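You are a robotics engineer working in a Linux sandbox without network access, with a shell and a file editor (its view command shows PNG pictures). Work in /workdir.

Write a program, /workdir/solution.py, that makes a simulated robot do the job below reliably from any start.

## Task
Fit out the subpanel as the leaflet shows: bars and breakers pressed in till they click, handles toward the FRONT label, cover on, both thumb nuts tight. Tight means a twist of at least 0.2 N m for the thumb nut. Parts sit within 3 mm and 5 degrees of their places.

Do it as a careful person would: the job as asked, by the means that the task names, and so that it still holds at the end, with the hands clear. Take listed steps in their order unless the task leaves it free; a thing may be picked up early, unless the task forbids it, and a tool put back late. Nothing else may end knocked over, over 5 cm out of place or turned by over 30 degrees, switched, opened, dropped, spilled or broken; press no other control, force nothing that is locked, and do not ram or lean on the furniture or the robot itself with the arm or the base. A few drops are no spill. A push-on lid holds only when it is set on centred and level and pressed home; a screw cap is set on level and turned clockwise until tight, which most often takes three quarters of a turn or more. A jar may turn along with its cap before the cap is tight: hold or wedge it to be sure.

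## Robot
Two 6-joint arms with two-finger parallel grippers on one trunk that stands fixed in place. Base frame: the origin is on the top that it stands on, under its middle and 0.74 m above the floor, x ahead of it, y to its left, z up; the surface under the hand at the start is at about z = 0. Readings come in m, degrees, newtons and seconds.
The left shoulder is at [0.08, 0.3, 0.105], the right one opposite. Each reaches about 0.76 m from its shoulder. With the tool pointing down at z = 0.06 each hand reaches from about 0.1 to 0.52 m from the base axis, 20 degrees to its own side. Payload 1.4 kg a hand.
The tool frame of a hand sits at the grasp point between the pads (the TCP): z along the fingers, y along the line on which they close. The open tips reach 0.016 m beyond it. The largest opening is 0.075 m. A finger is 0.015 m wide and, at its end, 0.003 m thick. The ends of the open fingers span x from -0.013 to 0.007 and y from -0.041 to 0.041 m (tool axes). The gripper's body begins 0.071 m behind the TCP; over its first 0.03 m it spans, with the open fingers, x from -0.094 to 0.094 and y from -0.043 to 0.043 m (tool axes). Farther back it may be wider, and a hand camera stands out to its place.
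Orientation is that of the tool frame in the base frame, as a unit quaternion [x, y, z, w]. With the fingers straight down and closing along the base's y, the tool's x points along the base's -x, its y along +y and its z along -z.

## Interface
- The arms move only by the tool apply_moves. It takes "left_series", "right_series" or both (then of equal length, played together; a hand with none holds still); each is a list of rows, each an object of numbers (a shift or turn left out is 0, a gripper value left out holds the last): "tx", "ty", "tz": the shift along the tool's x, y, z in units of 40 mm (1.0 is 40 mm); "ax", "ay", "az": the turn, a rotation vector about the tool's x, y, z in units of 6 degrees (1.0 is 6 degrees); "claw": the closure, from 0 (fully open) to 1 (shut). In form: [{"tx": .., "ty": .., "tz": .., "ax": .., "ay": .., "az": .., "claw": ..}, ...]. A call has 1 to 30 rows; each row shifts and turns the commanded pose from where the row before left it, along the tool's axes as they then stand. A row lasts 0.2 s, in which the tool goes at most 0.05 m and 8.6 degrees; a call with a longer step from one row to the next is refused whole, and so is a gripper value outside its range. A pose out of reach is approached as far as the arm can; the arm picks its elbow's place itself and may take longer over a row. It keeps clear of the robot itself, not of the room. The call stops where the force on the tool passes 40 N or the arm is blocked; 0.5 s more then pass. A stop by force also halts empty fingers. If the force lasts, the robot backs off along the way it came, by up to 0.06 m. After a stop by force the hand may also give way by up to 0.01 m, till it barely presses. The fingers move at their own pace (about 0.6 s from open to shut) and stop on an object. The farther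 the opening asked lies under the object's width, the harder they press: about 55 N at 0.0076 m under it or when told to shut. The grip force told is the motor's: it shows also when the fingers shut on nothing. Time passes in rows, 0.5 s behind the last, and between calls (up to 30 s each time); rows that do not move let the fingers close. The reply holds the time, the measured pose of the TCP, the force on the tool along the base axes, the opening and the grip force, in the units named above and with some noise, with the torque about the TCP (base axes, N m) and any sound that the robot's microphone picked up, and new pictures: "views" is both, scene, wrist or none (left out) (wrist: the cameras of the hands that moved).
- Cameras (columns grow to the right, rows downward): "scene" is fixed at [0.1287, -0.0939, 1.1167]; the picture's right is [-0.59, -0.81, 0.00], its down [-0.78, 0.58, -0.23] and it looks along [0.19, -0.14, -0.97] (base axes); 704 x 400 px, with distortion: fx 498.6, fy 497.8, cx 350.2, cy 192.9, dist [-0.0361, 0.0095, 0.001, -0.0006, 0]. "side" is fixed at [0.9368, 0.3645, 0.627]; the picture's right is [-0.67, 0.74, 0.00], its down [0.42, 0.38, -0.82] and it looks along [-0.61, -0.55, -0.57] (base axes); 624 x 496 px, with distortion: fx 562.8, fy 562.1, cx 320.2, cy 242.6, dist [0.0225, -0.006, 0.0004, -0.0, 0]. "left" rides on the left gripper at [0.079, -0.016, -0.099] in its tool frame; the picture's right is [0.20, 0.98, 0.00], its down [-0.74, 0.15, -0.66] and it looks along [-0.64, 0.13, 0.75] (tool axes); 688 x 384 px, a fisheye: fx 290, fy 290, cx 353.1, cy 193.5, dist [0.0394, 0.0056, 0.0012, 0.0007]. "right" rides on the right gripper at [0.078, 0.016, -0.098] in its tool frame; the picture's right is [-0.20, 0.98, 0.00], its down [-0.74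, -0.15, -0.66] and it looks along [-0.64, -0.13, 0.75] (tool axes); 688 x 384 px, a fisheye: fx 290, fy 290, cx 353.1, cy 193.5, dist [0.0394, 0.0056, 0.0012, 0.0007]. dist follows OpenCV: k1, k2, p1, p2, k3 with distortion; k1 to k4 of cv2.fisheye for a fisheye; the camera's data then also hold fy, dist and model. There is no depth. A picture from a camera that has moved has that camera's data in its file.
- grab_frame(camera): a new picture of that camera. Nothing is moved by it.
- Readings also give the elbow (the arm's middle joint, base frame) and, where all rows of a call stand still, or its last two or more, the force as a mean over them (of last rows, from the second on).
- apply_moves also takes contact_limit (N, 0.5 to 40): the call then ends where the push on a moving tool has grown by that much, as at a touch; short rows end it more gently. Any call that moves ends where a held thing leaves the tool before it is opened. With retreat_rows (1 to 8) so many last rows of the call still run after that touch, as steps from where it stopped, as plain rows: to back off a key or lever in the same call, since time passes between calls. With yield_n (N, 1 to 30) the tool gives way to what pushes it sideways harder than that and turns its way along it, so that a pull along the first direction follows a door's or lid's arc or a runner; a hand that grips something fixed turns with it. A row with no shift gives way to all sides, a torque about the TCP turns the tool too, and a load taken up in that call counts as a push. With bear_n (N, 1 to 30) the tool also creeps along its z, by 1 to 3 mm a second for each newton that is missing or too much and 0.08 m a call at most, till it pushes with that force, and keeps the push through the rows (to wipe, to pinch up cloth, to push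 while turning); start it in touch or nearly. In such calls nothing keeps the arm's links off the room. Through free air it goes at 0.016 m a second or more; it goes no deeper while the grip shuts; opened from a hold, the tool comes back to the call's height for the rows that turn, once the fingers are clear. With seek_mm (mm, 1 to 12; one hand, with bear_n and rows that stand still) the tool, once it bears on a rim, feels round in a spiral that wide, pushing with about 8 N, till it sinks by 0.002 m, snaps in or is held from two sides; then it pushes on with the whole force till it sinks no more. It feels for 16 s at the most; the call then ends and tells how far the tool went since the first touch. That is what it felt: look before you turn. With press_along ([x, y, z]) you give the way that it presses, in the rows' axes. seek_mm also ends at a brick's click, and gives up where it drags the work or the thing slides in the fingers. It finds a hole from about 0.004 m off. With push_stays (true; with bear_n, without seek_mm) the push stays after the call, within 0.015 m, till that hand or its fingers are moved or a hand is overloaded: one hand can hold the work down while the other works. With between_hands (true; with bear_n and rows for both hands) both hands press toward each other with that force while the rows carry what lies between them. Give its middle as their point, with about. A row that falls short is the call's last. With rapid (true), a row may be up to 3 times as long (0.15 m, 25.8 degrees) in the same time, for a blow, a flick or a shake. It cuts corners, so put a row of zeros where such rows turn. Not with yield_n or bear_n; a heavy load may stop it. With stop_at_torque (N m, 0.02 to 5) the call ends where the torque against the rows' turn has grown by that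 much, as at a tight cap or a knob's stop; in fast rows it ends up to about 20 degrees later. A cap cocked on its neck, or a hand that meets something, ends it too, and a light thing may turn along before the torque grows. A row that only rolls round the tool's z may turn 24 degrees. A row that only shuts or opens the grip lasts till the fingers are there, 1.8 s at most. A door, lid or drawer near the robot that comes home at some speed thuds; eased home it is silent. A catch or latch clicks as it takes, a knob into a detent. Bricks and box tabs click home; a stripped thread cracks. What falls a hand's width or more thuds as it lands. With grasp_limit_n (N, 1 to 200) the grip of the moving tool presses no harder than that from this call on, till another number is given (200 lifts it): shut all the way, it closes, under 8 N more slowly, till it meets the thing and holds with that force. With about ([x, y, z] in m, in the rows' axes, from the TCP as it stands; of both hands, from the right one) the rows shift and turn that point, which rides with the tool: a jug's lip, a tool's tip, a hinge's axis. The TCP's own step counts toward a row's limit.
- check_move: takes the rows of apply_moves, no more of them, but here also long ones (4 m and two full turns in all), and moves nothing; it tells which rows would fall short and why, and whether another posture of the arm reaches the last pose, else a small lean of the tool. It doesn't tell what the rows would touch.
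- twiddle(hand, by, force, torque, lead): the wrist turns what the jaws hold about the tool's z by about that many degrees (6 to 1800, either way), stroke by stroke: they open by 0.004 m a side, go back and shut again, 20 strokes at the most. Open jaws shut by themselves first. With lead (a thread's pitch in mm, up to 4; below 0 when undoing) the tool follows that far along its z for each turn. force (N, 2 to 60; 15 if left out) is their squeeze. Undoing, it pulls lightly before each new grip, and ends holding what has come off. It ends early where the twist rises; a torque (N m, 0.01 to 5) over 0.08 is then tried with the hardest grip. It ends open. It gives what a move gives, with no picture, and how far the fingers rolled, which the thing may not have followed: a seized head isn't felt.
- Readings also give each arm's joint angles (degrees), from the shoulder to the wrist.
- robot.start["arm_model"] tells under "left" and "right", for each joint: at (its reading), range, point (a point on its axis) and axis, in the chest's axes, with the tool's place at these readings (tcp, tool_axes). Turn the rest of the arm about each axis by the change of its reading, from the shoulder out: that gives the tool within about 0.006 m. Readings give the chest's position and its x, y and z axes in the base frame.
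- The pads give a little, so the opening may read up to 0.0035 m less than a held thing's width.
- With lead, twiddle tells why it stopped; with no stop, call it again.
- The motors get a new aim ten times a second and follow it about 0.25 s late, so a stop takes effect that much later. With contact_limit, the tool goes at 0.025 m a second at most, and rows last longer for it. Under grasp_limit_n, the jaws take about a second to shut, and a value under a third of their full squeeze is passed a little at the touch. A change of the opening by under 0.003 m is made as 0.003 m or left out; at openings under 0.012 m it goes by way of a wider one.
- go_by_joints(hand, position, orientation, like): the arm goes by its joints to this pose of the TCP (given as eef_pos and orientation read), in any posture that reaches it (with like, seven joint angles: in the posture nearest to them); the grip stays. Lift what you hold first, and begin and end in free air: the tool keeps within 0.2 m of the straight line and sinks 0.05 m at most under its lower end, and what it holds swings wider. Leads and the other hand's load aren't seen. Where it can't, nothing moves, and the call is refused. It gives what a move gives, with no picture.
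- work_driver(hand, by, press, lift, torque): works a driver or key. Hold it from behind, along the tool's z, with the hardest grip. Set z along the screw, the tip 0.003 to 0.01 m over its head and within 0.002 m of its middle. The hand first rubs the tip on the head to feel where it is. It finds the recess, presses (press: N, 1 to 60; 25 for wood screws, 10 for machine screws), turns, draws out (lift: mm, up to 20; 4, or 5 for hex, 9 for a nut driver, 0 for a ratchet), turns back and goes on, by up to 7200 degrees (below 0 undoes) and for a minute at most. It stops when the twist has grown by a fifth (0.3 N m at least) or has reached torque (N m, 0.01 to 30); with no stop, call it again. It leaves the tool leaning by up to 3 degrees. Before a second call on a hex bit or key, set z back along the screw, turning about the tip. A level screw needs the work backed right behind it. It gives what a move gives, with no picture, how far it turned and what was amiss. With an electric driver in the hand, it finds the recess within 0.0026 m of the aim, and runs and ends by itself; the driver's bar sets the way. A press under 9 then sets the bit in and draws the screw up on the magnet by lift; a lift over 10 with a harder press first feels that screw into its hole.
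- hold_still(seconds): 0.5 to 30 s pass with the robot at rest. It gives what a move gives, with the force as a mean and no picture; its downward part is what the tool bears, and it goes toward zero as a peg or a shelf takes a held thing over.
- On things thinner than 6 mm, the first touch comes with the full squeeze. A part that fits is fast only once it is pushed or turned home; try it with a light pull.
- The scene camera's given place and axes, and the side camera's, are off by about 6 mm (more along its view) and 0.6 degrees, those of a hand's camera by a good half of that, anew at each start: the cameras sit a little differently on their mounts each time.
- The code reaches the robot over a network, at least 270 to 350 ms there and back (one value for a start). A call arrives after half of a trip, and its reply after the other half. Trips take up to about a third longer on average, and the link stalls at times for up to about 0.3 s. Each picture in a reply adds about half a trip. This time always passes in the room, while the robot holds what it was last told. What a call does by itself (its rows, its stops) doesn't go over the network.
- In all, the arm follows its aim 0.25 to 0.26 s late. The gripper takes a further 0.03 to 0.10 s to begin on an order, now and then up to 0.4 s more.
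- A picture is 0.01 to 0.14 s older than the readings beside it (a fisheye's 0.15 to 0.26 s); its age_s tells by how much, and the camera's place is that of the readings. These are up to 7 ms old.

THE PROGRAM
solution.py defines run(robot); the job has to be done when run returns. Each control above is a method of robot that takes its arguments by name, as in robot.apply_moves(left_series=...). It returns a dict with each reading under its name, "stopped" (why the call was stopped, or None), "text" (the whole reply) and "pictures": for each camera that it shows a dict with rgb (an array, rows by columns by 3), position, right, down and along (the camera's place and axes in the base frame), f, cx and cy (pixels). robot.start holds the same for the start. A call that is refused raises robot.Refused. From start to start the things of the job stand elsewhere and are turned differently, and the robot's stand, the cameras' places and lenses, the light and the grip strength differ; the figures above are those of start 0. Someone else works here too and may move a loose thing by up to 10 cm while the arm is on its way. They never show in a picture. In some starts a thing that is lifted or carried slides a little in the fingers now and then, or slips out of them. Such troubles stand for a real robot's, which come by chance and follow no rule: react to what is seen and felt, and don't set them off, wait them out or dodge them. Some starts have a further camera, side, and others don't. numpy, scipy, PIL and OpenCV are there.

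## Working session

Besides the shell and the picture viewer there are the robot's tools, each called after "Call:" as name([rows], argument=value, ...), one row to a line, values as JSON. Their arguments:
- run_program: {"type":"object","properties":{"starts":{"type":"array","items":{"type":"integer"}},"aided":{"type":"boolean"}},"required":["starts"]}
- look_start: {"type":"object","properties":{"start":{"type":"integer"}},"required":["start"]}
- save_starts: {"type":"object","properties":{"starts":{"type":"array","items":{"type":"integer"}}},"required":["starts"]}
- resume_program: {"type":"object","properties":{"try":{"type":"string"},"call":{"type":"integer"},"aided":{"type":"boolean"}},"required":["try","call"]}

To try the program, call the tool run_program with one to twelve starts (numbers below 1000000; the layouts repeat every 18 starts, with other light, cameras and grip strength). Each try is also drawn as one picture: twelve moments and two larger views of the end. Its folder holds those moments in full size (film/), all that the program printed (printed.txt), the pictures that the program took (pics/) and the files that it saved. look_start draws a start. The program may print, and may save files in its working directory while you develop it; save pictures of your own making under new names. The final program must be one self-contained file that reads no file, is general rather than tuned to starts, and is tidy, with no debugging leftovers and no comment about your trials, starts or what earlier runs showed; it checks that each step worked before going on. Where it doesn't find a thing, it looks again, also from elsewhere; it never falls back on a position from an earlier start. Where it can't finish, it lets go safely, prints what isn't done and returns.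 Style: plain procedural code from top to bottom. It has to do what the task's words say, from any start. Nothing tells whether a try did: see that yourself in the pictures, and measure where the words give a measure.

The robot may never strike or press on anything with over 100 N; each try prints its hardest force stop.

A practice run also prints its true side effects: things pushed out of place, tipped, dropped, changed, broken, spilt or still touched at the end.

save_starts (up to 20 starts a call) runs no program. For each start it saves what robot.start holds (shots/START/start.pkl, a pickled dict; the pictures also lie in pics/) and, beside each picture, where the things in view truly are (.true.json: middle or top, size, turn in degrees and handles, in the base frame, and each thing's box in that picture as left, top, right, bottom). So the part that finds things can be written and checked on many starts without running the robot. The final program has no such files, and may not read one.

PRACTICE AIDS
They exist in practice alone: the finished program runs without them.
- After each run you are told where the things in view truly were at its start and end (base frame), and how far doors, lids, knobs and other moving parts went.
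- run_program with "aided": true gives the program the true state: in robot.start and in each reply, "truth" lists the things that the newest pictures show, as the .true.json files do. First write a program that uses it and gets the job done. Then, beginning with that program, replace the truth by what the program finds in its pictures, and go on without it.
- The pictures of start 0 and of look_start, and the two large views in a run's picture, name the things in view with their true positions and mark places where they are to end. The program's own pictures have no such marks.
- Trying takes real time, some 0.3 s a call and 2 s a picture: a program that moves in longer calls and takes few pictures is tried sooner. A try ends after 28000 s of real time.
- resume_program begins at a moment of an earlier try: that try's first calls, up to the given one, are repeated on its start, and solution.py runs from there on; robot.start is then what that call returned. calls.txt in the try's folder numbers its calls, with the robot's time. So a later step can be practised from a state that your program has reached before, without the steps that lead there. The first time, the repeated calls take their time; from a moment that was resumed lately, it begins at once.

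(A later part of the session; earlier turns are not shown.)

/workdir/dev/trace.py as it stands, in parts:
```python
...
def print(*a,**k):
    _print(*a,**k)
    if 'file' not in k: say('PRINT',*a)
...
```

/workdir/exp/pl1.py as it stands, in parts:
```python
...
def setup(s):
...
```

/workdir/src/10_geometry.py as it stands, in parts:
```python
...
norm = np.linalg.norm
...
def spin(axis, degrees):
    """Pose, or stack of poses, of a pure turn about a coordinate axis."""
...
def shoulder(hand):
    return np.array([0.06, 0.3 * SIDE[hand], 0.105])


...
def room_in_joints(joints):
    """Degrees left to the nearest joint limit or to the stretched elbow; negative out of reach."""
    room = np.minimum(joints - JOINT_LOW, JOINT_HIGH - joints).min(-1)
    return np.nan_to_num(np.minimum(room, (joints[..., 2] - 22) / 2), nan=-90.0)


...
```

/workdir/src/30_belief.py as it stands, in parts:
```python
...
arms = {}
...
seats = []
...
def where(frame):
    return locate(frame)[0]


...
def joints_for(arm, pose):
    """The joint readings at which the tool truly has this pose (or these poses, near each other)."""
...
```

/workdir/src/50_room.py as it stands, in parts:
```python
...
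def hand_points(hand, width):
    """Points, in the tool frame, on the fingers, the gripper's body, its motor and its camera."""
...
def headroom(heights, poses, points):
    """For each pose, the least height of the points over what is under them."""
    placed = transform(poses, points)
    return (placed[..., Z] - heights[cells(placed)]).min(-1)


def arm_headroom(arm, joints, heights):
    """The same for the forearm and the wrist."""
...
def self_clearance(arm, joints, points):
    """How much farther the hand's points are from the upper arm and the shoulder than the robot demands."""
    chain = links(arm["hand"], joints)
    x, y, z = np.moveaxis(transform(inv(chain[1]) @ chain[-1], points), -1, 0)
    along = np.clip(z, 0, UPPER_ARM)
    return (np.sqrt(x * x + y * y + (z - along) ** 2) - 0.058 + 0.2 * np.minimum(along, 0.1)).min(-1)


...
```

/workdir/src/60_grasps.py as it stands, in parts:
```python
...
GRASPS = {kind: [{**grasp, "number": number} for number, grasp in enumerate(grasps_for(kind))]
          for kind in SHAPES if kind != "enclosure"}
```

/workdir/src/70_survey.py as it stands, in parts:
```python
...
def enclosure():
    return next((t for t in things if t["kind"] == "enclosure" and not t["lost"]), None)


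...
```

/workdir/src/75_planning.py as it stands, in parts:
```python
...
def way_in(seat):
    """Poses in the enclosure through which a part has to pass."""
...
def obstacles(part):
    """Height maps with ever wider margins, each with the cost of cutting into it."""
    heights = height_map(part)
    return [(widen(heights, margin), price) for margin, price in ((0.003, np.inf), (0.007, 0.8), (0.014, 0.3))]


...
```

```bash
cd /workdir; cat src/90_* src/65_* dev/trace.py dev/hooks.py build.py exp/pl1.py
```

```text
# ---------------------------------------------------------------- the job

PATIENCE = 14  # moves in a row that may pass without a part getting into its seat


def move_one_part(robot, plan):
    """Fetch a part and take it to its seat, or set it down so that it is easier to fetch for that."""
    arm, part = plan["arm"], plan["part"]
    attempt = (arm["hand"], plan["grasp"]["number"])
    part["failures"].append(attempt)
    pick(robot, plan)
    goal = choose_goal(plan)
    part["failures"].clear()
    if goal["seat"]:
        goal["seat"]["failures"].append(attempt)
        (start_nut if part["kind"] == "nut" else fit_in)(robot, arm, goal["seat"], goal["turn"])
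        if part["kind"] == "nut":
            tighten(robot, arm, goal["seat"])
    else:
        set_down(robot, arm, goal["pose"])


def free_hands(robot):
    """Set down what is held, open the fingers and draw the hands up."""
    for arm in arms.values():
        part = arm["holds"]
        if part:
            lift(robot, arm, 0.07)
            look(robot, arm, [part])
            places = resting_places(part)
            costs = table_costs(arm, {"pose": inv(part["pose"]), "opening": arm["width"] + 0.018}, places, obstacles(part))
            set_down(robot, arm, places[(costs + 0.5 * (places[:, Z, Z] < 0.7)).argmin()])
        elif not is_parked(arm):
            send(robot, arm, [], claw=claw_for(arm["width"] + 0.012), still=2, grasp_limit_n=FULL_GRIP)
            lift(robot, arm, 0.04)


def next_plan():
    """A plan for a part of the leaflet's first unfinished step; None if there is none."""
    step = min(seat["step"] for seat in seats if not seat["done"])
    kinds = {seat["kind"] for seat in seats if seat["step"] == step}
    parts = [thing for thing in things if thing["kind"] in kinds and not thing["lost"] and not thing["seated"]]
    return choose_plan(parts) if parts and enclosure() else None


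def work(robot):
    idle, troubled = 0, False
    while idle < PATIENCE and not all(seat["done"] for seat in seats):
        idle, done = idle + 1, sum(seat["done"] for seat in seats)
        try:
            if troubled:
                free_hands(robot)
                troubled = False
            if not room["surveyed"]:
                survey(robot)
            plan = next_plan()
            if plan is None:
                return
            move_one_part(robot, plan)
        except (Setback, robot.Refused) as trouble:
            print("Setback:", trouble)
            troubled = True
        idle *= sum(seat["done"] for seat in seats) == done


def run(robot):
    set_up(robot.start)
    seats[:] = list_seats()
    room["fixed"] = np.full(MAP_SIZE, UNSEEN_HEIGHT, np.float32)
    for hand, arm in arms.items():
        sight(robot.start["pictures"][hand], cameras[hand], arm)
    work(robot)
    for arm in arms.values():
        park(robot, arm)
    undone = [seat["kind"] for seat in seats if not seat["done"]]
    print("Not done: " + ", ".join(undone) if undone else "The subpanel is fitted out.")
# ---------------------------------------------------------------- finding things

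POLE = np.array([-0.02, 0.0])


def stances_for(kind):
    """The poses in which a thing can rest on the table, the usual ones first."""
    turns = [np.eye(4)]
    if kind in PAINT:
        turns += [spin(Y, 90), spin(Y, -90), spin(X, 90), spin(X, -90)]
    elif kind in BARS:
        turns += [spin(X, 90), spin(X, 180), spin(Y, 90), spin(Y, -90)]
    elif kind == "nut":
        turns += [spin(X, 180), spin(X, 90)]
    corners = [transform(turn, SHAPES[kind]["points"]) for turn in turns]
    return [shift(*-(c.max(0) + c.min(0))[:2] / 2, -c[:, Z].min()) @ turn for turn, c in zip(turns, corners)]


def levelled(pose, stance):
    """The pose flat on the table, in this stance, that is nearest to a pose."""
    level = pose @ inv(stance)
    return shift(*level[:2, 3]) @ spin(Z, np.degrees(np.arctan2(level[1, 0], level[0, 0]))) @ stance


def is_round(kind, pose):
    """Whether a thing that rests so looks the same however it is turned on the table."""
    return kind == "nut" and abs(pose[Z, Z]) > 0.7


STANCES = {kind: stances_for(kind) for kind in SHAPES}


def misfit(seen, colour):
    """From 0 to 1: how unlike a colour, in light or shade, are the colours seen (relative to the table's)."""
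    wanted = np.asarray(colour, np.float32) / np.float32(TABLE)
    light, wanted_light = seen.mean(-1, keepdims=True), wanted.mean(-1, keepdims=True)
    tint, wanted_tint = (seen - light) / (light + 0.15), (wanted - wanted_light) / (wanted_light + 0.15)
    share = (tint * wanted_tint).sum(-1, keepdims=True) / ((wanted_tint ** 2).sum(-1, keepdims=True) + 1e-6)
    off_tint = norm(tint - np.clip(share, 0.55, 1.3) * wanted_tint, axis=-1)
    lighter = np.log((light + 0.1) / (wanted_light + 0.1))
    off_light = np.maximum(-lighter - 0.65, (lighter - 0.25) * (wanted_light < 0.5))[..., 0]
    return np.clip(np.maximum((off_tint - 0.08) / 0.22, off_light / 0.3), 0, 1)


def robot_spheres(camera):
    """Centres, in the camera's frame, and radii of spheres that cover the robot, save the camera's own hand."""
    spheres = [(*POLE, 0.02, 0.065)]
    for hand, arm in arms.items():
        chain = [link[:3, 3] for link in arm["parent"]["pose"] @ np.array(links(hand, arm["joints"]))]
        spheres += [(x, 0.3 * SIDE[hand] + y, 0, 0.035) for x in (0.025, 0.06) for y in np.linspace(-0.09, 0.09, 7)]
        joints = [chain[0] * (1, 1, 0), *chain[1:5]][:4 if camera["parent"] is arm else 5]
        spheres += [(*p, 0.06) for a, b in zip(joints, joints[1:]) for p in np.linspace(a, b, 7)]
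        if camera["parent"] is not arm:
            spheres += [(*p, 0.025) for p in transform(where(arm), hand_points(hand, arm["width"])[::2])]
    spheres = np.array(spheres)
    centres = transform(inv(where(camera)), spheres[:, :3])
    outside = norm(centres, axis=1) > 1.2 * spheres[:, 3]
    return centres[outside], spheres[outside, 3]


def compare(picture, camera):
    """Set a picture against what is known: for each pixel, its colour and how far that is unexplained."""
    height, width = picture["rgb"].shape[:2]
    pixels = np.stack(np.meshgrid(np.arange(width), np.arange(height)), -1).reshape(-1, 2).astype(float)
    rays, scene, eye = sight_lines(picture, pixels), scenery(camera), where(camera)
    depth, body, _, colour, _ = cast(scene, rays)
    places = transform(eye, rays * depth[:, None])
    shown = in_picture(picture, pixels, 1) & (np.abs(places[:, :2] - (0.4, 0)) < (0.5, 0.85)).all(1) & (body != 0) & (body != 1)
    for sphere in zip(*robot_spheres(camera)):
        shown &= ~passes_near(rays, sphere[0][None], sphere[1])[:, 0]
    colours = cv2.GaussianBlur(picture["rgb"].astype(np.float32), (0, 0), 0.7).reshape(-1, 3)
    bare = colours[shown & (body < 0) & (np.abs(places[:, :2] - (0.3, 0)) < (0.25, 0.4)).all(1)]
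    bare = bare if len(bare) > 500 else colours
    low, high = np.quantile(bare.sum(1), (0.5, 0.85))
    seen = colours / np.median(bare[(bare.sum(1) >= low) & (bare.sum(1) <= high)], 0)
    odd = misfit(seen, colour * np.where(body < 0, 1.15, 1)[:, None]) * shown
    return {"picture": picture, "camera": camera, "scene": scene, "eye": eye, "size": (height, width), "pixels": pixels,
            "rays": rays, "depth": depth, "body": body, "places": places, "shown": shown, "seen": seen, "odd": odd,
            "merits": {}}


def top_view(shape, stance):
    """Some points of a shape that show from above, their colours, and a ring round it at its foot and top."""
    corners = transform(stance, shape["points"])
    spots = np.random.default_rng(0).uniform(corners.min(0), corners.max(0), (1500, 3))
    eye = shift(z=3.0) @ DOWN
    rays = transform(inv(eye), spots)
    rays /= norm(rays, axis=1, keepdims=True)
    coarse = {"shape": assemble([s for s in shape["solids"] if s["radius"] > 0.006])}
    depth, body, _, colour, _ = cast({"table": inv(eye), "bodies": [(coarse, inv(eye) @ stance)]}, rays)
    chosen = []
    for paint in np.unique(colour[body == 0], axis=0):
        alike = np.flatnonzero((body == 0) & (colour == paint).all(1))
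        chosen += list(alike[:round(np.sqrt(len(alike)) * 0.8)])
    points = transform(eye, rays[chosen] * depth[chosen, None])
    border = np.array([(x, y) for x in (-1, -0.5, 0, 0.5, 1) for y in (-1, -0.5, 0, 0.5, 1) if 0.5 < abs(x * y) + max(abs(x), abs(y)) < 2])
    border = border[np.abs(border).max(1) == 1] * (corners.max(0)[:2] + 0.006)
    rings = [np.c_[border, np.full(len(border), z)] for z in (0, np.median(points[:, Z]))]
    return np.concatenate([points, *rings]), colour[chosen]


def pixel_numbers(view, points):
    """Where points of the base frame fall in a view's arrays; the corner pixel stands for all outside."""
    pixels = np.rint(project(view["picture"], transform(inv(view["eye"]), points))).astype(int)
    return np.where(in_picture(view["picture"], pixels, 1), pixels @ (1, view["size"][1]), 0)


def busy(view):
    """From 0 to 1: how much fine detail each pixel has that no known thing or plain colour accounts for."""
    light = view["seen"].mean(1).reshape(view["size"]).astype(np.float32)
    size = max(1.5, 0.0035 * view["picture"]["f"] / view["eye"][Z, 3])
    soft = cv2.GaussianBlur(light, (0, 0), size)
    detail = cv2.GaussianBlur(np.abs(light - soft) / (soft + 0.1), (0, 0), size / 2)
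    taken = ((view["body"] >= 0) | (view["odd"] > 0.9) | ~view["shown"]).reshape(view["size"]).astype(np.uint8)
    taken = cv2.dilate(cv2.morphologyEx(taken, cv2.MORPH_OPEN, np.ones((2 * int(size) + 1,) * 2)), np.ones((int(4 * size) | 1,) * 2))
    return np.clip(detail / 0.06, 0, 1).ravel() * (taken == 0).ravel()


def merit(view, colour):
    """For each pixel, how much speaks for a new surface of this colour there."""
    colour = tuple(colour)
    if colour not in view["merits"]:
        news = busy(view) if colour == SILVER else view["odd"]
        view["merits"][colour] = (news - 1.6 * misfit(view["seen"], colour)) * view["shown"]
    return view["merits"][colour]


def rough_scores(view, guess, poses):
    """How well the colours seen suit a guess's top view at each of these poses: 1 at best."""
    points, colours = guess["top"]
    numbers = pixel_numbers(view, transform(poses, points).reshape(-1, 3)).reshape(len(poses), -1).T
    inside = sum(merit(view, colour)[row] for colour, row in zip(colours, numbers))
    around = np.maximum(merit(view, guess["main colour"])[numbers[len(colours):]], 0).reshape(2, -1, len(poses))
    return inside / len(guess["telling"]) - 0.8 * around.min(0).mean(0)


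def guesses_for(view, kind, shape, stance, places):
    """The places and turns at which a thing in this stance might lie, judged by colour alone."""
    points, colours = top_view(shape, stance)
    telling = np.flatnonzero((misfit(colours / TABLE, TABLE) > 0.5) | (kind == "silver") & (colours == SILVER).all(1))
    anchor = telling[norm(points[telling, :2], axis=1).argmin()]
    guess = {"kind": kind, "shape": shape, "stance": stance, "top": (points, colours), "telling": telling,
             "main colour": np.median(colours[telling], 0)}
    anchors = np.c_[places, np.full(len(places), points[anchor, Z])]
    places = places[merit(view, colours[anchor])[pixel_numbers(view, anchors)] > 0.4]
    if not len(places):
        return []
    count = 1 if is_round(kind, stance) else 72 if shape["radius"] > 0.1 else 36
    turns = spin(Z, np.arange(count) * 360 / count) @ shift(*-points[anchor, :2])
    scores = np.array([rough_scores(view, guess, shift(*places.T) @ turn) for turn in turns])
    guesses = []
    for quarter in np.array_split(np.arange(count), min(count, 4)):
        best, turn = scores[quarter].max(0), quarter[scores[quarter].argmax(0)]
        for _ in range(14):
            i = best.argmax()
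            if best[i] > 0.25:
                guesses.append({**guess, "pose": shift(*places[i]) @ turns[turn[i]], "score": best[i]})
                best[norm(places - places[i], axis=1) < 0.02] = 0
    return guesses


def cover_up(view, shape, pose):
    """The pixels at which a shape with this pose in the camera would show, with its depth and colour there."""
    near = np.flatnonzero(passes_near(view["rays"], transform(pose, shape["middle"])[None], shape["radius"])[:, 0])
    depth, body, part, colour, _ = cast({**view["scene"], "bodies": [({"shape": shape}, pose)]}, view["rays"][near])
    colour[shape["radii"][part] * view["picture"]["f"] < 3 * depth] = shape["solids"][0]["colour"]
    shows = (body == 0) & (depth < view["depth"][near]) & view["shown"][near]
    return near[shows], depth[shows], colour[shows], shows.sum() / max((body == 0).sum(), 1)


def try_guess(view, guess):
    """Fit a guess's edges, then reckon how much of the picture it explains. None if too little of it shows."""
    pose = guess["pose"] @ guess["stance"]
    turn = 0.01 if is_round(guess["kind"], pose) else 3 if guess["shape"]["radius"] > 0.1 else 6
    prior = on_table(pose, 3.5, turn) + spread(1.5, 1.5, 1.5, 0.7, 0.7, 0.7)
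    fit = fit_pose(view["picture"], view["scene"], guess, inv(view["eye"]) @ pose, prior)
    if not fit:
        return None
    pixels, depth, colour, share = cover_up(view, guess["shape"], fit["pose"])
    if share < 0.65:
        return None
    wrong = misfit(view["seen"][pixels], colour)
    return {**guess, **fit, "pixels": pixels, "depth": depth, "wrong": wrong, "share": share,
            "gain": (view["odd"][pixels] - wrong).sum(), "telling": misfit(colour / TABLE, TABLE).sum()}


def is_convincing(found):
    greys = {"enclosure": 0.42, "cover": 0.55, "silver": 0.7}
    if found["kind"] in greys:
        return found["support"] > greys[found["kind"]] and found["wrong"].mean() < 0.35
    return found["support"] > 0.66 and found["gain"] > 0.4 * found["telling"]


def adopt(view, found):
    """Add a find to the known things, set flat on the table, and mark its pixels as explained."""
    pose = levelled(view["eye"] @ found["pose"], found["stance"])
    thing = next((t for t in things if t["kind"] == found["kind"] and t["lost"] and not t["seated"]), None)
    if thing is None:
        thing = new_frame(None, pose, MODEL_ERROR, kind=found["kind"], shape=found["shape"], lost=True, seated=False,
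                          failures=[])
        things.append(thing)
    reset_frame(thing, None, pose, on_table(pose, 8, 0.01 if is_round(found["kind"], pose) else 3))
    for other in things:
        other["lost"] = other["lost"] and other is not thing and other["parent"] is not thing
    room["ground"].append(pose[:2, 3])
    sight(view["picture"], view["camera"], thing)
    view["scene"] = scenery(view["camera"])
    for key, values in (("odd", found["wrong"]), ("depth", found["depth"]), ("body", len(things) + 1)):
        view[key][found["pixels"]] = values
    view["merits"] = {}
    return thing


def missing_kinds():
    """A kind for each thing of the job whose place is not known."""
    kinds = ["enclosure"] + [seat["kind"] for seat in seats if not seat["part"]]
    for thing in things:
        if not thing["lost"] and not thing["seated"]:
            kinds.remove(thing["kind"])
    return kinds


def places_around(middle, reach, step):
    spans = [np.arange(m - r, m + r, step) for m, r in zip(middle, np.broadcast_to(reach, 2))]
    return np.stack(np.meshgrid(*spans), -1).reshape(-1, 2)


def all_guesses(view, kinds, places):
    return [guess for kind in sorted(set(kinds)) for stance in STANCES[kind]
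            for guess in guesses_for(view, kind, SHAPES[kind], stance, places)]


def likelihood(guess):
    """Parts mostly stand upright, sometimes lie on a side, and only seldom rest otherwise."""
    x, y, z = np.abs(guess["stance"][Z, :3])
    on_side = x if guess["kind"] in PAINT else y * (guess["kind"] in BARS)
    return 1.0 if guess["stance"][Z, Z] > 0.9 else on_side * 0.5


def promise(guess):
    return guess["score"] + 0.5 * likelihood(guess)


def find(view, kinds, places):
    """Look among these places for missing things of these kinds, the plainest first."""
    guesses = all_guesses(view, set(kinds) & set(missing_kinds()), places)
    for _ in range(20):
        guesses = sorted((g for g in guesses if g["kind"] in missing_kinds() and g["score"] > 0.25), key=promise, reverse=True)
        if not guesses:
            return
        reach = 0.4 * guesses[0]["shape"]["radius"] + 0.006
        rivals = [g for g in guesses if norm(g["pose"][:2, 3] - guesses[0]["pose"][:2, 3]) < reach][:6]
        guesses = [g for g in guesses if not any(g is rival for rival in rivals)]
        finds = [found for found in (try_guess(view, rival) for rival in rivals) if found]
        size = max([len(found["pixels"]) for found in finds], default=1)
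        best = max(finds, key=lambda f: f["gain"] / size + f["support"] + 0.15 * likelihood(f), default=None)
        if best and is_convincing(best):
            adopt(view, best)
            for guess in guesses:
                guess["score"] = rough_scores(view, guess, guess["pose"][None])[0]
import traceback as _tb, glob as _gl
_T0=_tm.time();_LAST={};_CAP=[1500]
def say(*a):
    with open('trace.txt','a') as o: print(f'[{_N[0]}]',*a,file=o)
def checkpoint(name):
    r=dict(room,fixed=room['fixed'].astype(np.float16))
    import gzip;_pk.dump((belief,arms,cameras,things,r,seats,SHAPES['enclosure']),gzip.open(f'cp_{_N[0]}.pkl','wb',1))
def restore(robot,f):
    import gzip;b,a,c,t,r,s,sh=_pk.load(gzip.open(f,'rb'));seats[:]=s;SHAPES['enclosure']=sh;belief.update(b);arms.update(a);cameras.update(c);things[:]=t;room.update(r);room['fixed']=room['fixed'].astype(np.float32)
    if robot is not None and 'left_eef_pos' in robot.start: take_readings(robot.start)
def stance_of(k,T): return int(np.argmax([st[2,:3]@T[2,:3] for st in STANCES[k]]))
def xy(T): return (T[:2,3]*1000).round().astype(int)
def r1(v): return np.round(v,1).tolist()
def wrap(name,before=None,after=None):
    f=globals()[name]
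    def g(*a,**k):
        if before: before(*a,**k)
        r=f(*a,**k)
        if after: after(r,*a,**k)
        return r
    globals()[name]=g
def _plan(robot,p):
    checkpoint('');part=p['part'];g=p['grasp']
    say(f"== {part['kind']} st{stance_of(part['kind'],where(part))} {xy(where(part))} {p['arm']['hand']} g{g['number']}/{apart(p['approach'],g['pose'])[1]:.0f} cost {p['cost']:.1f} real {_tm.time()-_T0:.0f} cpu {_tm.process_time():.0f} t {_LAST.get('t',0):.0f}")
wrap('move_one_part',_plan)
wrap('survey',lambda r:(checkpoint(''),say('== survey',missing_kinds())),lambda o,r:say('surveyed, missing',missing_kinds(),f"real {_tm.time()-_T0:.0f}"))
wrap('adopt',None,lambda t,view,f:say('found',f['kind'],stance_of(f['kind'],f['stance']),xy(where(t)@shift(*t['shape']['middle'])),f"su {f['support']:.2f} sc {f['score']:.2f}"))
wrap('choose_goal',None,lambda g,p:say(' goal',[s is g['seat'] for s in seats].index(True) if g['seat'] else f"table st{stance_of(p['part']['kind'],g['pose'])} {xy(g['pose'])}",'in hand',r1(mm(p['part']['pose']@p['grasp']['pose']))))
wrap('look',None,lambda r,robot,arm,wanted=():wanted and say('  look',' '.join(f"{t['kind'][:3]} {f['support']:.2f}/{f['surprise']:.1f}/{f['count']:.0f}{'' if f['good'] else ' BAD'}" if f else t['kind'][:3]+' NONE' for t,f in zip(wanted,r[1]))))
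wrap('offset_from',None,lambda r,*a:say('  off',r1(np.r_[r[:3]*1000,np.degrees(r[3:])])))
wrap('close_on',lambda robot,arm,part,grasp,*a:say('  down',r1(mm(inv(where(part)@grasp['pose'])@where(arm)))),lambda r,robot,arm,*a:say('  width',arm['width']))
wrap('bear_on',None,lambda r,robot,arm,poses,force,*a,**k:say('  bear',r1(force),'F',r.get(arm['hand']+'_force'),'off',r1(mm(inv(where(enclosure())@np.reshape(poses,(-1,4,4))[-1])@where(arm['holds'])))))
wrap('lose',lambda t:say('LOST',t['kind'],(where(t)[:3,3]*1000).round()))
wrap('free_hands',lambda r:(checkpoint(''),say('== free hands')))
wrap('tighten',lambda *a:(checkpoint(''),say('== tighten')))
_take=take_readings
def take_readings(r):
    _take(r);_LAST['t']=r['t']
    for l in r.get('text','').splitlines():
        if l.split(':')[0] not in r and not l.startswith('chest') and 'joints allow' not in l and l.strip(): say('  >>',l[:170])
    if _tm.time()-_T0>_CAP[0]: raise SystemExit
_print=print
def print(*a,**k):
    _print(*a,**k)
    if 'file' not in k: say('PRINT',*a)
_run=run
def run(robot):
    robot=_Spy(robot)
    try:
        if robot.start.get('t',1)>0:
            exec(open('/workdir/dev/resume.py').read(),globals(),dict(robot=robot))
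        else: _run(robot)
    except SystemExit: say('CAP')
    except Exception:
        say(_tb.format_exc());raise
    finally: checkpoint('');say(f"END real {_tm.time()-_T0:.0f} cpu {_tm.process_time():.0f} t {_LAST.get('t',0):.0f}")

# ================= development hooks =================
import pickle as _pk, time as _tm
np.set_printoptions(precision=2,suppress=True,linewidth=200)
_LOG=[];_N=[0];_FITS=[]
def mm(T): t=to_twist(T);return np.r_[t[:3]*1000,np.degrees(t[3:])].round(2)
def kind_of(t):
    n=t['name']
    return n.split()[0] if 'breaker' in n or 'bar' in n else 'enclosure' if 'enclosure' in n else 'cover' if 'cover' in n else 'nut' if 'nut' in n else None
def tpose(t,flip=0):
    R=spin(Z,t['yaw'])
    if t['tilt']>45: R=R@(spin(X,90 if flip else -90) if 'bar' in t['name'] else spin(Y,90 if flip else -90))
    return shift(*t['centre'])@R@shift(z=-t['size'][2]/2)
class _Spy:
    def __init__(s,robot): s._r=robot;s.start=robot.start;s.Refused=robot.Refused;_pk.dump(('start',{a:b for a,b in robot.start.items() if a!='pictures'}),open('log.pkl','ab'))
    def __getattr__(s,name):
        f=getattr(s._r,name)
        def g(**k):
            r=f(**k);_N[0]+=1
            for c,p in r.get('pictures',{}).items(): p['call']=_N[0];p['name']=c
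            with open('log.pkl','ab') as o: _pk.dump(('call',_N[0],name,k,dict({a:b for a,b in r.items() if a!='pictures'},cams=list(r.get('pictures',{})))),o)
            return r
        return g
_sight=sight
def sight(picture,camera,frame,*a,**k):
    fit=_sight(picture,camera,frame,*a,**k)
    if fit:
        with open('log.pkl','ab') as o: _pk.dump(('fit',picture.get('call',0),picture.get('name'),frame.get('kind','hand'),dict(fit,edges=dict(points=fit['edges']['points'].astype(np.float32)))),o)
    return fit
import sys,glob
parts=[open(f).read() for f in sorted(glob.glob('/workdir/src/*.py'))]
text=''.join(parts).rstrip()+'\n'
for f in sys.argv[1:]: text+='\n\n'+open('/workdir/dev/'+f+'.py').read()
open('/workdir/solution.py','w').write(text);compile(text,'solution.py','exec');print(len(text.splitlines()),'lines')
exec(open('/workdir/dev/lib.py').read())
import os
def setup(s):
    S=start(s);set_up(S);seats[:]=list_seats();room['ground']=[]
    for t in truth(s):
        k=kind_of(t)
        if not k: continue
        if t['tilt']>45:
            st=STANCES[k][1+(s+len(things))%2 if k in PAINT else 1];T=shift(*t['centre'][:2])@spin(Z,t['yaw'])@st
        else: T=tpose(t)
        things.append(new_frame(None,T,on_table(T,3,2),kind=k,shape=SHAPES[k],lost=False,seated=False,failures=[]));room['ground'].append(T[:2,3])
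    pic=S['pictures']['scene'];
    for h,a in arms.items(): a['joints']=parked_joints(a)
    feet=[np.c_[circle(0.06, 12) + POLE, np.full(12, 0.6)]]
    for hand in SIDE: feet+=[np.c_[circle(0.03, 12) + shoulder(hand)[:2], np.full(12, 0.14)],box((0, 90), 300 * SIDE[hand] + np.array([-105, 105]), (0, 12), BLACK)["points"]]
    for t in truth(s):
        if not kind_of(t): feet.append(transform(shift(*t['centre'])@spin(Z,t['yaw']),np.array(list(itertools.product(*[(-x/2,x/2) for x in t['size']])))))
    room['fixed']=draw_blocks(feet)
def stance_of(p): return int(np.argmax([st[2,:3]@where(p)[2,:3] for st in STANCES[p['kind']]]))
if __name__=='__main__':
  for s in map(int,sys.argv[1:]):
    setup(s);t0=time.time();out=[];E=enclosure();C=[t for t in things if t['kind']=='cover'][0]
    for n in range(60):
        step=min([q['step'] for q in seats if not q['done']],default=None);kinds={q['kind'] for q in seats if q['step']==step}
        parts=[t for t in things if t['kind'] in kinds and not t['seated']]
        if not parts: break
        plan=choose_plan(parts)
        if not plan: out.append('STUCK '+str([(p['kind'],stance_of(p),where(p)[:2,3]) for p in parts]));break
        p,a,g=plan['part'],plan['arm'],plan['grasp'];st=stance_of(p);tool=where(p)@g['pose'];a['joints']=joints_for(a,tool)
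        for o in arms.values():
            if o is not a: o['joints']=parked_joints(o)
        a['holds']=p;reset_frame(p,a,inv(g['pose']),MODEL_ERROR);goal=choose_goal(plan);a['holds']=None
        if goal['seat']: reset_frame(p,E,goal['seat']['pose']@goal['turn'],MODEL_ERROR);p['seated']=True;goal['seat'].update(part=p,done=True)
        else: reset_frame(p,None,goal['pose'],MODEL_ERROR)
        out.append(f"{p['kind'][:2]}{st}{a['hand'][0].upper()}{'' if goal['seat'] else '>%d'%stance_of(p)}:{plan['cost']:.1f}")
    print(s,len(out),round(time.time()-t0),'cover yaw',round(np.degrees(np.arctan2(*(inv(where(E))@where(C))[[1,0],0]))),' '.join(out),flush=True)
```

```bash
cd /workdir; cat dev/lib.py dev/ed.py dev/calls.py dev/rp.py dev/lg.py; cat > exp/pl2.py <<'EOF'
exec(open('/workdir/exp/pl1.py').read().split("if __name__")[0])
for s in range(18):
    setup(s);E=where(enclosure())
    print(s,'enc',(E[:2,3]*1000).round(),round(np.degrees(np.arctan2(E[1,0],E[0,0]))),end=' | ')
    for q in seats[:2]+seats[-2:]:
        p=(E@q['pose'])[:2,3]
        print(q['kind'],(p*1000).round(),'R %.0f L %.0f'%tuple(1000*norm(p-shoulder(h)[:2]) for h in ('right','left')),end='; ')
    print()
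EOF
OMP_NUM_THREADS=1 python exp/pl2.py
```

```text
import sys,glob,json,pickle,time,os
sys.path.insert(0,'/workdir')
for _f in sorted(glob.glob('/workdir/src/*.py')): exec(compile(open(_f).read(),_f,'exec'))
np.set_printoptions(precision=3,suppress=True,linewidth=170)
from mont import mont
from tr import truth,start
def load(f):
    p=json.load(open(f[:-4]+'.json'));p['rgb']=cv2.imread(f)[...,::-1].copy();p['file']=f;return p
def mm(T): t=to_twist(T);return np.r_[t[:3]*1000,np.degrees(t[3:])].round(2)
def kind_of(t):
    n=t['name']
    return n.split()[0] if 'breaker' in n or 'bar' in n else 'enclosure' if 'enclosure' in n else 'cover' if 'cover' in n else 'nut' if 'nut' in n else None
def tpose(t,flip=0):
    R=spin(Z,t['yaw'])
    if t['tilt']>45: R=R@(spin(X,90 if flip else -90) if 'bar' in t['name'] else spin(Y,90 if flip else -90))
    return shift(*t['centre'])@R@shift(z=-t['size'][2]/2)
def draw(pic,fits,z=2,box=None,gam=.6):
    im=cv2.resize((255*(pic['rgb'][...,::-1]/255.)**gam).astype(np.uint8),None,fx=z,fy=z,interpolation=cv2.INTER_CUBIC)
    for f in fits:
        if not f: continue
        P=project(pic,transform(f['pose'],f['edges']['points']))
        for q,a in zip((P+.5)*z-.5,f['agreed']): cv2.circle(im,(int(q[0]*16),int(q[1]*16)),9 if z<3 else 14,((0,255,255) if f.get('good',1) else (255,255,0)) if a>.4 else (255,0,255),-1,cv2.LINE_AA,4)
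    return im if box is None else im[int(box[1]*z):int(box[3]*z),int(box[0]*z):int(box[2]*z)]
def sub(p,a,b):
    import glob
    p=glob.glob('/workdir/src/'+p+'*')[0] if '/' not in p else p;s=open(p).read();assert s.count(a)>=1,(p,a);open(p,'w').write(s.replace(a,b))
import sys,pickle,glob,numpy as np
a=sys.argv[1].split(':');d=sorted(glob.glob(f'/workdir/runs/{int(a[0]):03d}_start{a[1] if len(a)>1 else "*"}'))[0];W=[int(x) for x in sys.argv[2].split(',')]
with open(d+'/log.pkl','rb') as f:
    while True:
        try: e=pickle.load(f)
        except Exception: break
        if e[0]=='call' and e[1]>max(W): break
        if e[0]=='call' and e[1] in W:
            h=[k[:-7] for k in e[3] if k.endswith('_series')];r=e[4];h=h[0] if h else 'right'
            print(e[1],e[2],{k:(len(v) if k.endswith('series') else v) for k,v in e[3].items()},r.get(h+'_eef_pos'),r.get(h+'_joint angles'),r.get(h+'_force'),r.get(h+'_wrist_torque'),r.get(h+'_width'),r.get('stopped'))
            for l in r.get('text','').splitlines():
                if l.split(':')[0] not in r and not l.startswith('chest') and 'joints allow' not in l and l.strip(): print('    ',l[:300])
exec(open('/workdir/dev/lg.py').read().split("if __name__")[0])
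import gzip
def restore(f):
    b,a,c,t,r,s,sh=pickle.load(gzip.open(f,'rb'));seats[:]=s;SHAPES['enclosure']=sh;belief.update(b);arms.update(a);cameras.update(c);things[:]=t;room.update(r);room['fixed']=room['fixed'].astype(np.float32)
class Run:
    def __init__(s,spec,upto=1e9): s.d=rundir(*spec.split(':'));s.L=readlog(s.d,upto);s.M=picmap(s.d,s.L);s.C={e[1]:e for e in s.L if e[0]=='call'}
    def goto(s,cp): restore(f'{s.d}/cp_{cp}.pkl');s.n=cp
    def upto(s,n):
        for k in range(s.n+1,n+1):
            if 'left_eef_pos' in s.C[k][4]: take_readings(s.C[k][4])
        s.n=n
        return next((load(f) for f in s.M.get(n,{}).values()),None)
def near(kind,xy=(0,0)): return min((t for t in things if t['kind']==kind),key=lambda t:norm(where(t)[:2,3]-xy))
def sig(f): return (np.sqrt(np.diag(f))*np.r_[[1000]*3,[57.3]*3]).round(2)
exec(open('/workdir/dev/lib.py').read())
def rundir(n,s=None): return sorted(glob.glob(f'/workdir/runs/{int(n):03d}_start{"*" if s is None else s}'))[0]
def readlog(d,upto=1e9):
    L=[]
    with open(d+'/log.pkl','rb') as f:
        while True:
            try: L.append(pickle.load(f))
            except Exception: return L
            if L[-1][0]=='call' and L[-1][1]>upto: return L
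def picmap(d,L):
    F=sorted(glob.glob(d+'/pics/*.png'),key=lambda f:int(os.path.basename(f).split('_')[0]));M={0:{}};Q={}
    for f in F:
        n,cam=os.path.basename(f)[:-4].split('_')[:2]
        if int(n)==0: M[0][cam]=f
        else: Q.setdefault(cam,[]).append(f)
    for e in L:
        if e[0]=='call':
            for cam in e[4].get('cams',[]):
                if Q.get(cam): M.setdefault(e[1],{})[cam]=Q[cam].pop(0)
    return M
def view(specs,cols=2,z=1.1,box=None,out='v/m1.png',plain=False,on=None,r=70):
    """specs: list of (dir, calls); on='bra' crops round that kind's fit."""
    ims=[];lab=[]
    for d,calls in specs:
        L=readlog(d,max(calls));M=picmap(d,L)
        for c in calls:
            for cam,f in M.get(c,{}).items():
                E=[e for e in L if e[0]=='fit' and e[1]==c and e[2]==cam];p=load(f);b=box
                if on:
                    e=[e for e in E if e[3].startswith(on)];e=min(e,key=lambda e:norm(e[4]['pose'][:3,3])) if e else None
                    m=project(p,transform(e[4]['pose'],e[4]['edges']['points'].mean(0))) if e else np.array([344,200]);m=np.clip(m,(r*1.3,r),(688-r*1.3,384-r));b=(m[0]-r*1.3,m[1]-r,m[0]+r*1.3,m[1]+r)
                for pl in ((True,False) if plain=='both' else (plain,)):
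                    ims.append(draw(p,[] if pl else [e[4] for e in E],z,b));lab.append(f'{c} {cam[0]} '+' '.join(f"{e[3][:2]}{e[4]['support']:.2f}" for e in E))
    mont(ims,cols,1,out,lab)
if __name__=='__main__' and sys.argv[0].endswith('lg.py'):
    A=sys.argv[1:];specs=[]
    while A and '=' not in A[0]: specs.append((rundir(*A[0].split(':')),[int(x) for x in A[1].split(',')]));A=A[2:]
    view(specs,**eval('dict('+' '.join(A)+')'))
0 enc [ 296. -202.] -91 | brass [ 235. -171.] R 217 L 502; silver [ 357. -233.] R 305 L 610; nut [235. -51.] R 304 L 392; nut [ 357. -353.] R 302 L 718; 
1 enc [ 245. -340.] -90 | brass [ 183. -310.] R 123 L 622; silver [ 307. -370.] R 257 L 714; nut [ 181. -190.] R 164 L 505; nut [ 309. -490.] R 313 L 828; 
2 enc [247. -33.] -92 | brass [186.  -1.] R 325 L 326; silver [308. -65.] R 341 L 441; nut [188. 119.] R 438 L 222; nut [ 306. -185.] R 271 L 544; 
3 enc [259. -42.] -96 | brass [200.  -6.] R 326 L 336; silver [318. -78.] R 340 L 458; nut [211. 114.] R 441 L 240; nut [ 307. -198.] R 267 L 556; 
4 enc [ 250. -283.] -88 | brass [ 187. -255.] R 135 L 570; silver [ 313. -311.] R 253 L 661; nut [ 181. -135.] R 204 L 452; nut [ 319. -431.] R 290 L 775; 
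5 enc [ 280. -284.] -94 | brass [ 220. -250.] R 168 L 573; silver [ 340. -318.] R 280 L 679; nut [ 227. -130.] R 238 L 461; nut [ 333. -438.] R 306 L 787; 
6 enc [ 238. -197.] -91 | brass [ 177. -166.] R 178 L 480; silver [ 299. -228.] R 250 L 580; nut [177. -46.] R 280 L 365; nut [ 299. -348.] R 244 L 691; 
7 enc [ 264. -193.] -94 | brass [ 204. -159.] R 202 L 481; silver [ 324. -227.] R 274 L 590; nut [211. -39.] R 301 L 371; nut [ 317. -347.] R 262 L 696; 
8 enc [ 299. -292.] -93 | brass [ 239. -259.] R 183 L 587; silver [ 359. -325.] R 300 L 693; nut [ 243. -139.] R 244 L 475; nut [ 355. -445.] R 329 L 801; 
9 enc [210. -38.] -93 | brass [150.  -5.] R 309 L 318; silver [270. -71.] R 311 L 427; nut [154. 115.] R 426 L 207; nut [ 266. -191.] R 233 L 533; 
10 enc [ 295. -290.] -90 | brass [ 233. -260.] R 178 L 586; silver [ 357. -320.] R 298 L 687; nut [ 231. -140.] R 234 L 472; nut [ 359. -440.] R 330 L 798; 
11 enc [ 236. -282.] -89 | brass [ 173. -253.] R 123 L 565; silver [ 299. -311.] R 239 L 656; nut [ 169. -133.] R 200 L 447; nut [ 303. -431.] R 276 L 770; 
12 enc [ 258. -340.] -83 | brass [ 193. -318.] R 134 L 632; silver [ 323. -362.] R 270 L 713; nut [ 176. -199.] R 154 L 512; nut [ 340. -481.] R 333 L 830; 
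13 enc [253. -51.] -87 | brass [190. -24.] R 305 L 349; silver [316. -78.] R 339 L 457; nut [181.  95.] R 414 L 238; nut [ 325. -197.] R 284 L 564; 
14 enc [294. -29.] -90 | brass [232.   1.] R 347 L 345; silver [356. -59.] R 382 L 465; nut [230. 121.] R 454 L 247; nut [ 358. -179.] R 322 L 564; 
15 enc [ 207. -302.] -90 | brass [ 145. -272.] R 89 L 578; silver [ 269. -332.] R 211 L 666; nut [ 143. -152.] R 170 L 460; nut [ 271. -452.] R 260 L 781; 
16 enc [ 300. -282.] -89 | brass [ 237. -253.] R 184 L 581; silver [ 363. -311.] R 303 L 682; nut [ 233. -133.] R 241 L 467; nut [ 367. -431.] R 333 L 793; 
17 enc [ 247. -183.] -89 | brass [ 184. -154.] R 192 L 471; silver [ 310. -212.] R 265 L 569; nut [180. -34.] R 292 L 355; nut [ 314. -332.] R 256 L 681; 
```

```bash
cd /workdir; cat > exp/pl3.py <<'EOF'
exec(open('/workdir/exp/pl1.py').read().split("if __name__")[0])
for s in map(int,sys.argv[1:]):
    setup(s);E=where(enclosure());part=[t for t in things if t['kind']=='brass'][0];maps=obstacles(part)
    for h,arm in arms.items():
      for g in GRASPS['brass'][:30]:
        tilt=np.degrees(np.arcsin(g['pose'][0,2]))
        if abs(tilt)>50: continue
        for turn in (0,):
            poses=E@np.array(way_in(seats[0]))@spin(Z,turn)@g['pose']
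            J=joints_for(arm,poses);pts=hand_points(h,g['width']);pts=pts[pts[:,2]<-0.03]
            r=room_in_joints(J)
            if r[0]>-5: print(s,h,g['number'],round(tilt),'x',g['pose'][0,0].round(1),'room',r.round(1),'self',(1000*self_clearance(arm,J,pts)).round(),'head',(1000*headroom(maps[0][0],poses,pts)).round(),(1000*arm_headroom(arm,J,maps[0][0])).round(),J[0].round())
EOF
OMP_NUM_THREADS=1 python exp/pl3.py 15 11
```

```text
15 left 6 30 x -0.9 room [  9.1 -90. ] self [195.  nan] head [26. 72.] [ 174. 1000.] [-80.  56.  40.  53.  -6.   8.]
15 left 8 36 x -0.8 room [ 18.7 -90. ] self [217.  nan] head [12. 51.] [ 165. 1000.] [-80.  47.  59.  37.  -7.   8.]
15 left 10 42 x -0.7 room [25.3 12.5] self [230. 207.] head [-3. 37.] [159. 181.] [-80.  41.  73.  24.  -8.   7.]
15 left 12 48 x -0.7 room [30.7 21. ] self [239. 222.] head [-18.  23.] [148. 172.] [-79.  37.  83.  11.  -9.   7.]
15 right 0 0 x -1.0 room [12.3  5.6] self [-31.   2.] head [34. 72.] [1000.  164.] [-10. -44. 149.  76.   0.  80.]
15 right 1 0 x 1.0 room [17.3  7.1] self [-27.   3.] head [34. 80.] [1000.  183.] [ 39. -36. 146.  71.   1. -51.]
15 right 2 10 x -1.0 room [9.9 4.3] self [-27.   3.] head [32. 78.] [1000.  182.] [ 10. -43. 147.  78. -10. 100.]
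15 right 3 10 x 1.0 room [17.6  7.7] self [-21.   6.] head [24. 74.] [156. 177.] [ 49. -27. 145.  70.  -6. -40.]
15 right 4 20 x -0.9 room [-2.1  1.7] self [-19.   6.] head [31. 85.] [1000.  187.] [ 29. -37. 145.  82. -17. 120.]
15 right 5 20 x 0.9 room [16.6  7.1] self [-12.  10.] head [16. 68.] [143. 167.] [ 56. -16. 142.  71. -10. -32.]
15 right 7 30 x 0.9 room [15.5  6.4] self [-3. 13.] head [-10.  29.] [ 76. 150.] [ 61.  -5. 140.  73. -14. -26.]
15 right 9 36 x 0.8 room [14.5  5.8] self [ 2. 16.] head [-23.  17.] [ 62. 138.] [ 63.   1. 138.  73. -15. -23.]
15 right 11 42 x 0.7 room [13.4  5.1] self [ 1. 18.] head [-35.   5.] [75. 83.] [ 64.   8. 137.  75. -16. -20.]
15 right 13 48 x 0.7 room [12.1  4.3] self [-2. 19.] head [-47. -11.] [58. 97.] [ 66.  15. 135.  76. -18. -17.]
15 right 16 -10 x -1.0 room [13.6  6.3] self [-32.   2.] head [24. 69.] [1000.  151.] [-28. -38. 150.  74.   9.  62.]
15 right 17 -10 x 1.0 room [15.9  5.3] self [-31.   1.] head [32. 82.] [1000.  185.] [ 25. -43. 148.  72.  10. -65.]
15 right 18 -20 x -0.9 room [14.   6.1] self [-29.   3.] head [16. 61.] [197. 145.] [-40. -29. 149.  74.  15.  48.]
15 right 19 -20 x 0.9 room [11.9  1.8] self [-31.   0.] head [31. 71.] [1000.  172.] [  5. -45. 148.  76.  20. -85.]
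15 right 20 -30 x -0.9 room [15.1  6.3] self [-29.   2.] head [ 4. 23.] [123. 123.] [-49. -18. 149.  73.  19.  37.]
15 right 21 -30 x 0.9 room [ 6.6 -1.9] self [-33.  -0.] head [26. 44.] [1000.  163.] [ -15.  -40.  148.   81.   29. -107.]
15 right 22 -36 x -0.8 room [15.6  6.5] self [-26.   0.] head [-3. 11.] [109. 109.] [-52. -11. 149.  72.  21.  32.]
15 right 23 -36 x 0.8 room [-2.5 -4.2] self [-33.  -1.] head [23. 29.] [213. 165.] [ -26.  -34.  148.   85.   32. -121.]
15 right 24 -42 x -0.7 room [16.   6.6] self [-27.  -1.] head [-13.  -1.] [94. 93.] [-55.  -3. 148.  72.  22.  28.]
15 right 26 -48 x -0.7 room [16.3  6.7] self [-26.  -2.] head [-26.  -8.] [77. 64.] [-57.   5. 147.  72.  23.  24.]
11 left 6 30 x -0.9 room [ 14.1 -90. ] self [206.  nan] head [26. 72.] [ 173. 1000.] [-77.  51.  50.  49.  -7.  10.]
11 left 8 36 x -0.8 room [21.9  2.8] self [220. 154.] head [12. 51.] [165. 187.] [-77.  43.  66.  35.  -8.  10.]
11 left 10 42 x -0.7 room [27.9 15.8] self [231. 211.] head [-3. 37.] [158. 180.] [-76.  38.  78.  22.  -9.   9.]
11 left 12 48 x -0.7 room [32.9 23.3] self [239. 222.] head [-18.  23.] [148. 172.] [-76.  34.  88.  10. -11.   8.]
11 right 0 0 x -1.0 room [17.9  8.5] self [-5. 31.] head [34. 72.] [1000.  163.] [  1. -35. 146.  70.   0.  90.]
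11 right 1 0 x 1.0 room [22.6 10.4] self [ 2. 35.] head [34. 80.] [136. 183.] [ 38. -27. 142.  65.   0. -53.]
11 right 2 10 x -1.0 room [12.4  7. ] self [-2. 33.] head [32. 78.] [171. 182.] [ 16. -33. 144.  73.  -9. 106.]
11 right 3 10 x 1.0 room [21.6 10.1] self [10. 38.] head [24. 74.] [156. 176.] [ 46. -19. 140.  66.  -7. -44.]
11 right 4 20 x -0.9 room [-2.4  4.2] self [ 6. 37.] head [31. 85.] [173. 186.] [ 30. -27. 141.  77. -17. 120.]
11 right 5 20 x 0.9 room [19.3  8.7] self [19. 43.] head [16. 67.] [143. 167.] [ 53.  -9. 137.  69. -12. -37.]
11 right 7 30 x 0.9 room [16.8  7.1] self [29. 47.] head [-10.  29.] [ 75. 150.] [ 57.   1. 134.  71. -16. -31.]
11 right 9 36 x 0.8 room [15.  6.] self [28. 49.] head [-23.  17.] [ 62. 138.] [ 59.   7. 132.  73. -18. -27.]
11 right 11 42 x 0.7 room [13.1  4.8] self [26. 51.] head [-35.   5.] [98. 83.] [ 61.  13. 130.  75. -19. -24.]
11 right 13 48 x 0.7 room [11.1  3.5] self [24. 51.] head [-47. -11.] [ 82. 120.] [ 62.  19. 128.  77. -21. -21.]
11 right 16 -10 x -1.0 room [19.3  9.2] self [-6. 28.] head [24. 65.] [156. 150.] [-13. -33. 147.  69.  10.  76.]
11 right 17 -10 x 1.0 room [22.5  9.6] self [-3. 31.] head [32. 82.] [171. 184.] [ 27. -33. 144.  65.   9. -64.]
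11 right 18 -20 x -0.9 room [19.4  9. ] self [-6. 25.] head [16. 43.] [143. 145.] [-25. -26. 148.  69.  18.  62.]
11 right 19 -20 x 0.9 room [20.2  7. ] self [-7. 27.] head [31. 71.] [1000.  172.] [ 13. -36. 145.  68.  20. -77.]
11 right 20 -30 x -0.9 room [19.8  8.9] self [-3. 22.] head [ 4. 23.] [123. 123.] [-34. -17. 148.  68.  24.  51.]
11 right 21 -30 x 0.9 room [16.4  3.8] self [-8. 22.] head [26. 44.] [240. 163.] [ -2. -34. 146.  72.  30. -94.]
11 right 22 -36 x -0.8 room [19.9  8.9] self [-3. 20.] head [-3. 11.] [109. 108.] [-39. -10. 148.  68.  27.  45.]
11 right 23 -36 x 0.8 room [13.1  1.4] self [-7. 20.] head [23. 29.] [215. 165.] [ -11.  -31.  146.   75.   35. -105.]
11 right 24 -42 x -0.7 room [19.9  8.7] self [-1. 19.] head [-13.  -1.] [93. 93.] [-42.  -3. 147.  68.  29.  39.]
11 right 25 -42 x 0.7 room [ 1.9 -1.1] self [-7. 17.] head [19. 15.] [152. 155.] [ -19.  -26.  146.   78.   39. -116.]
11 right 26 -48 x -0.7 room [19.8  8.6] self [-1. 18.] head [-26.  -8.] [77. 64.] [-45.   4. 146.  68.  31.  34.]
```

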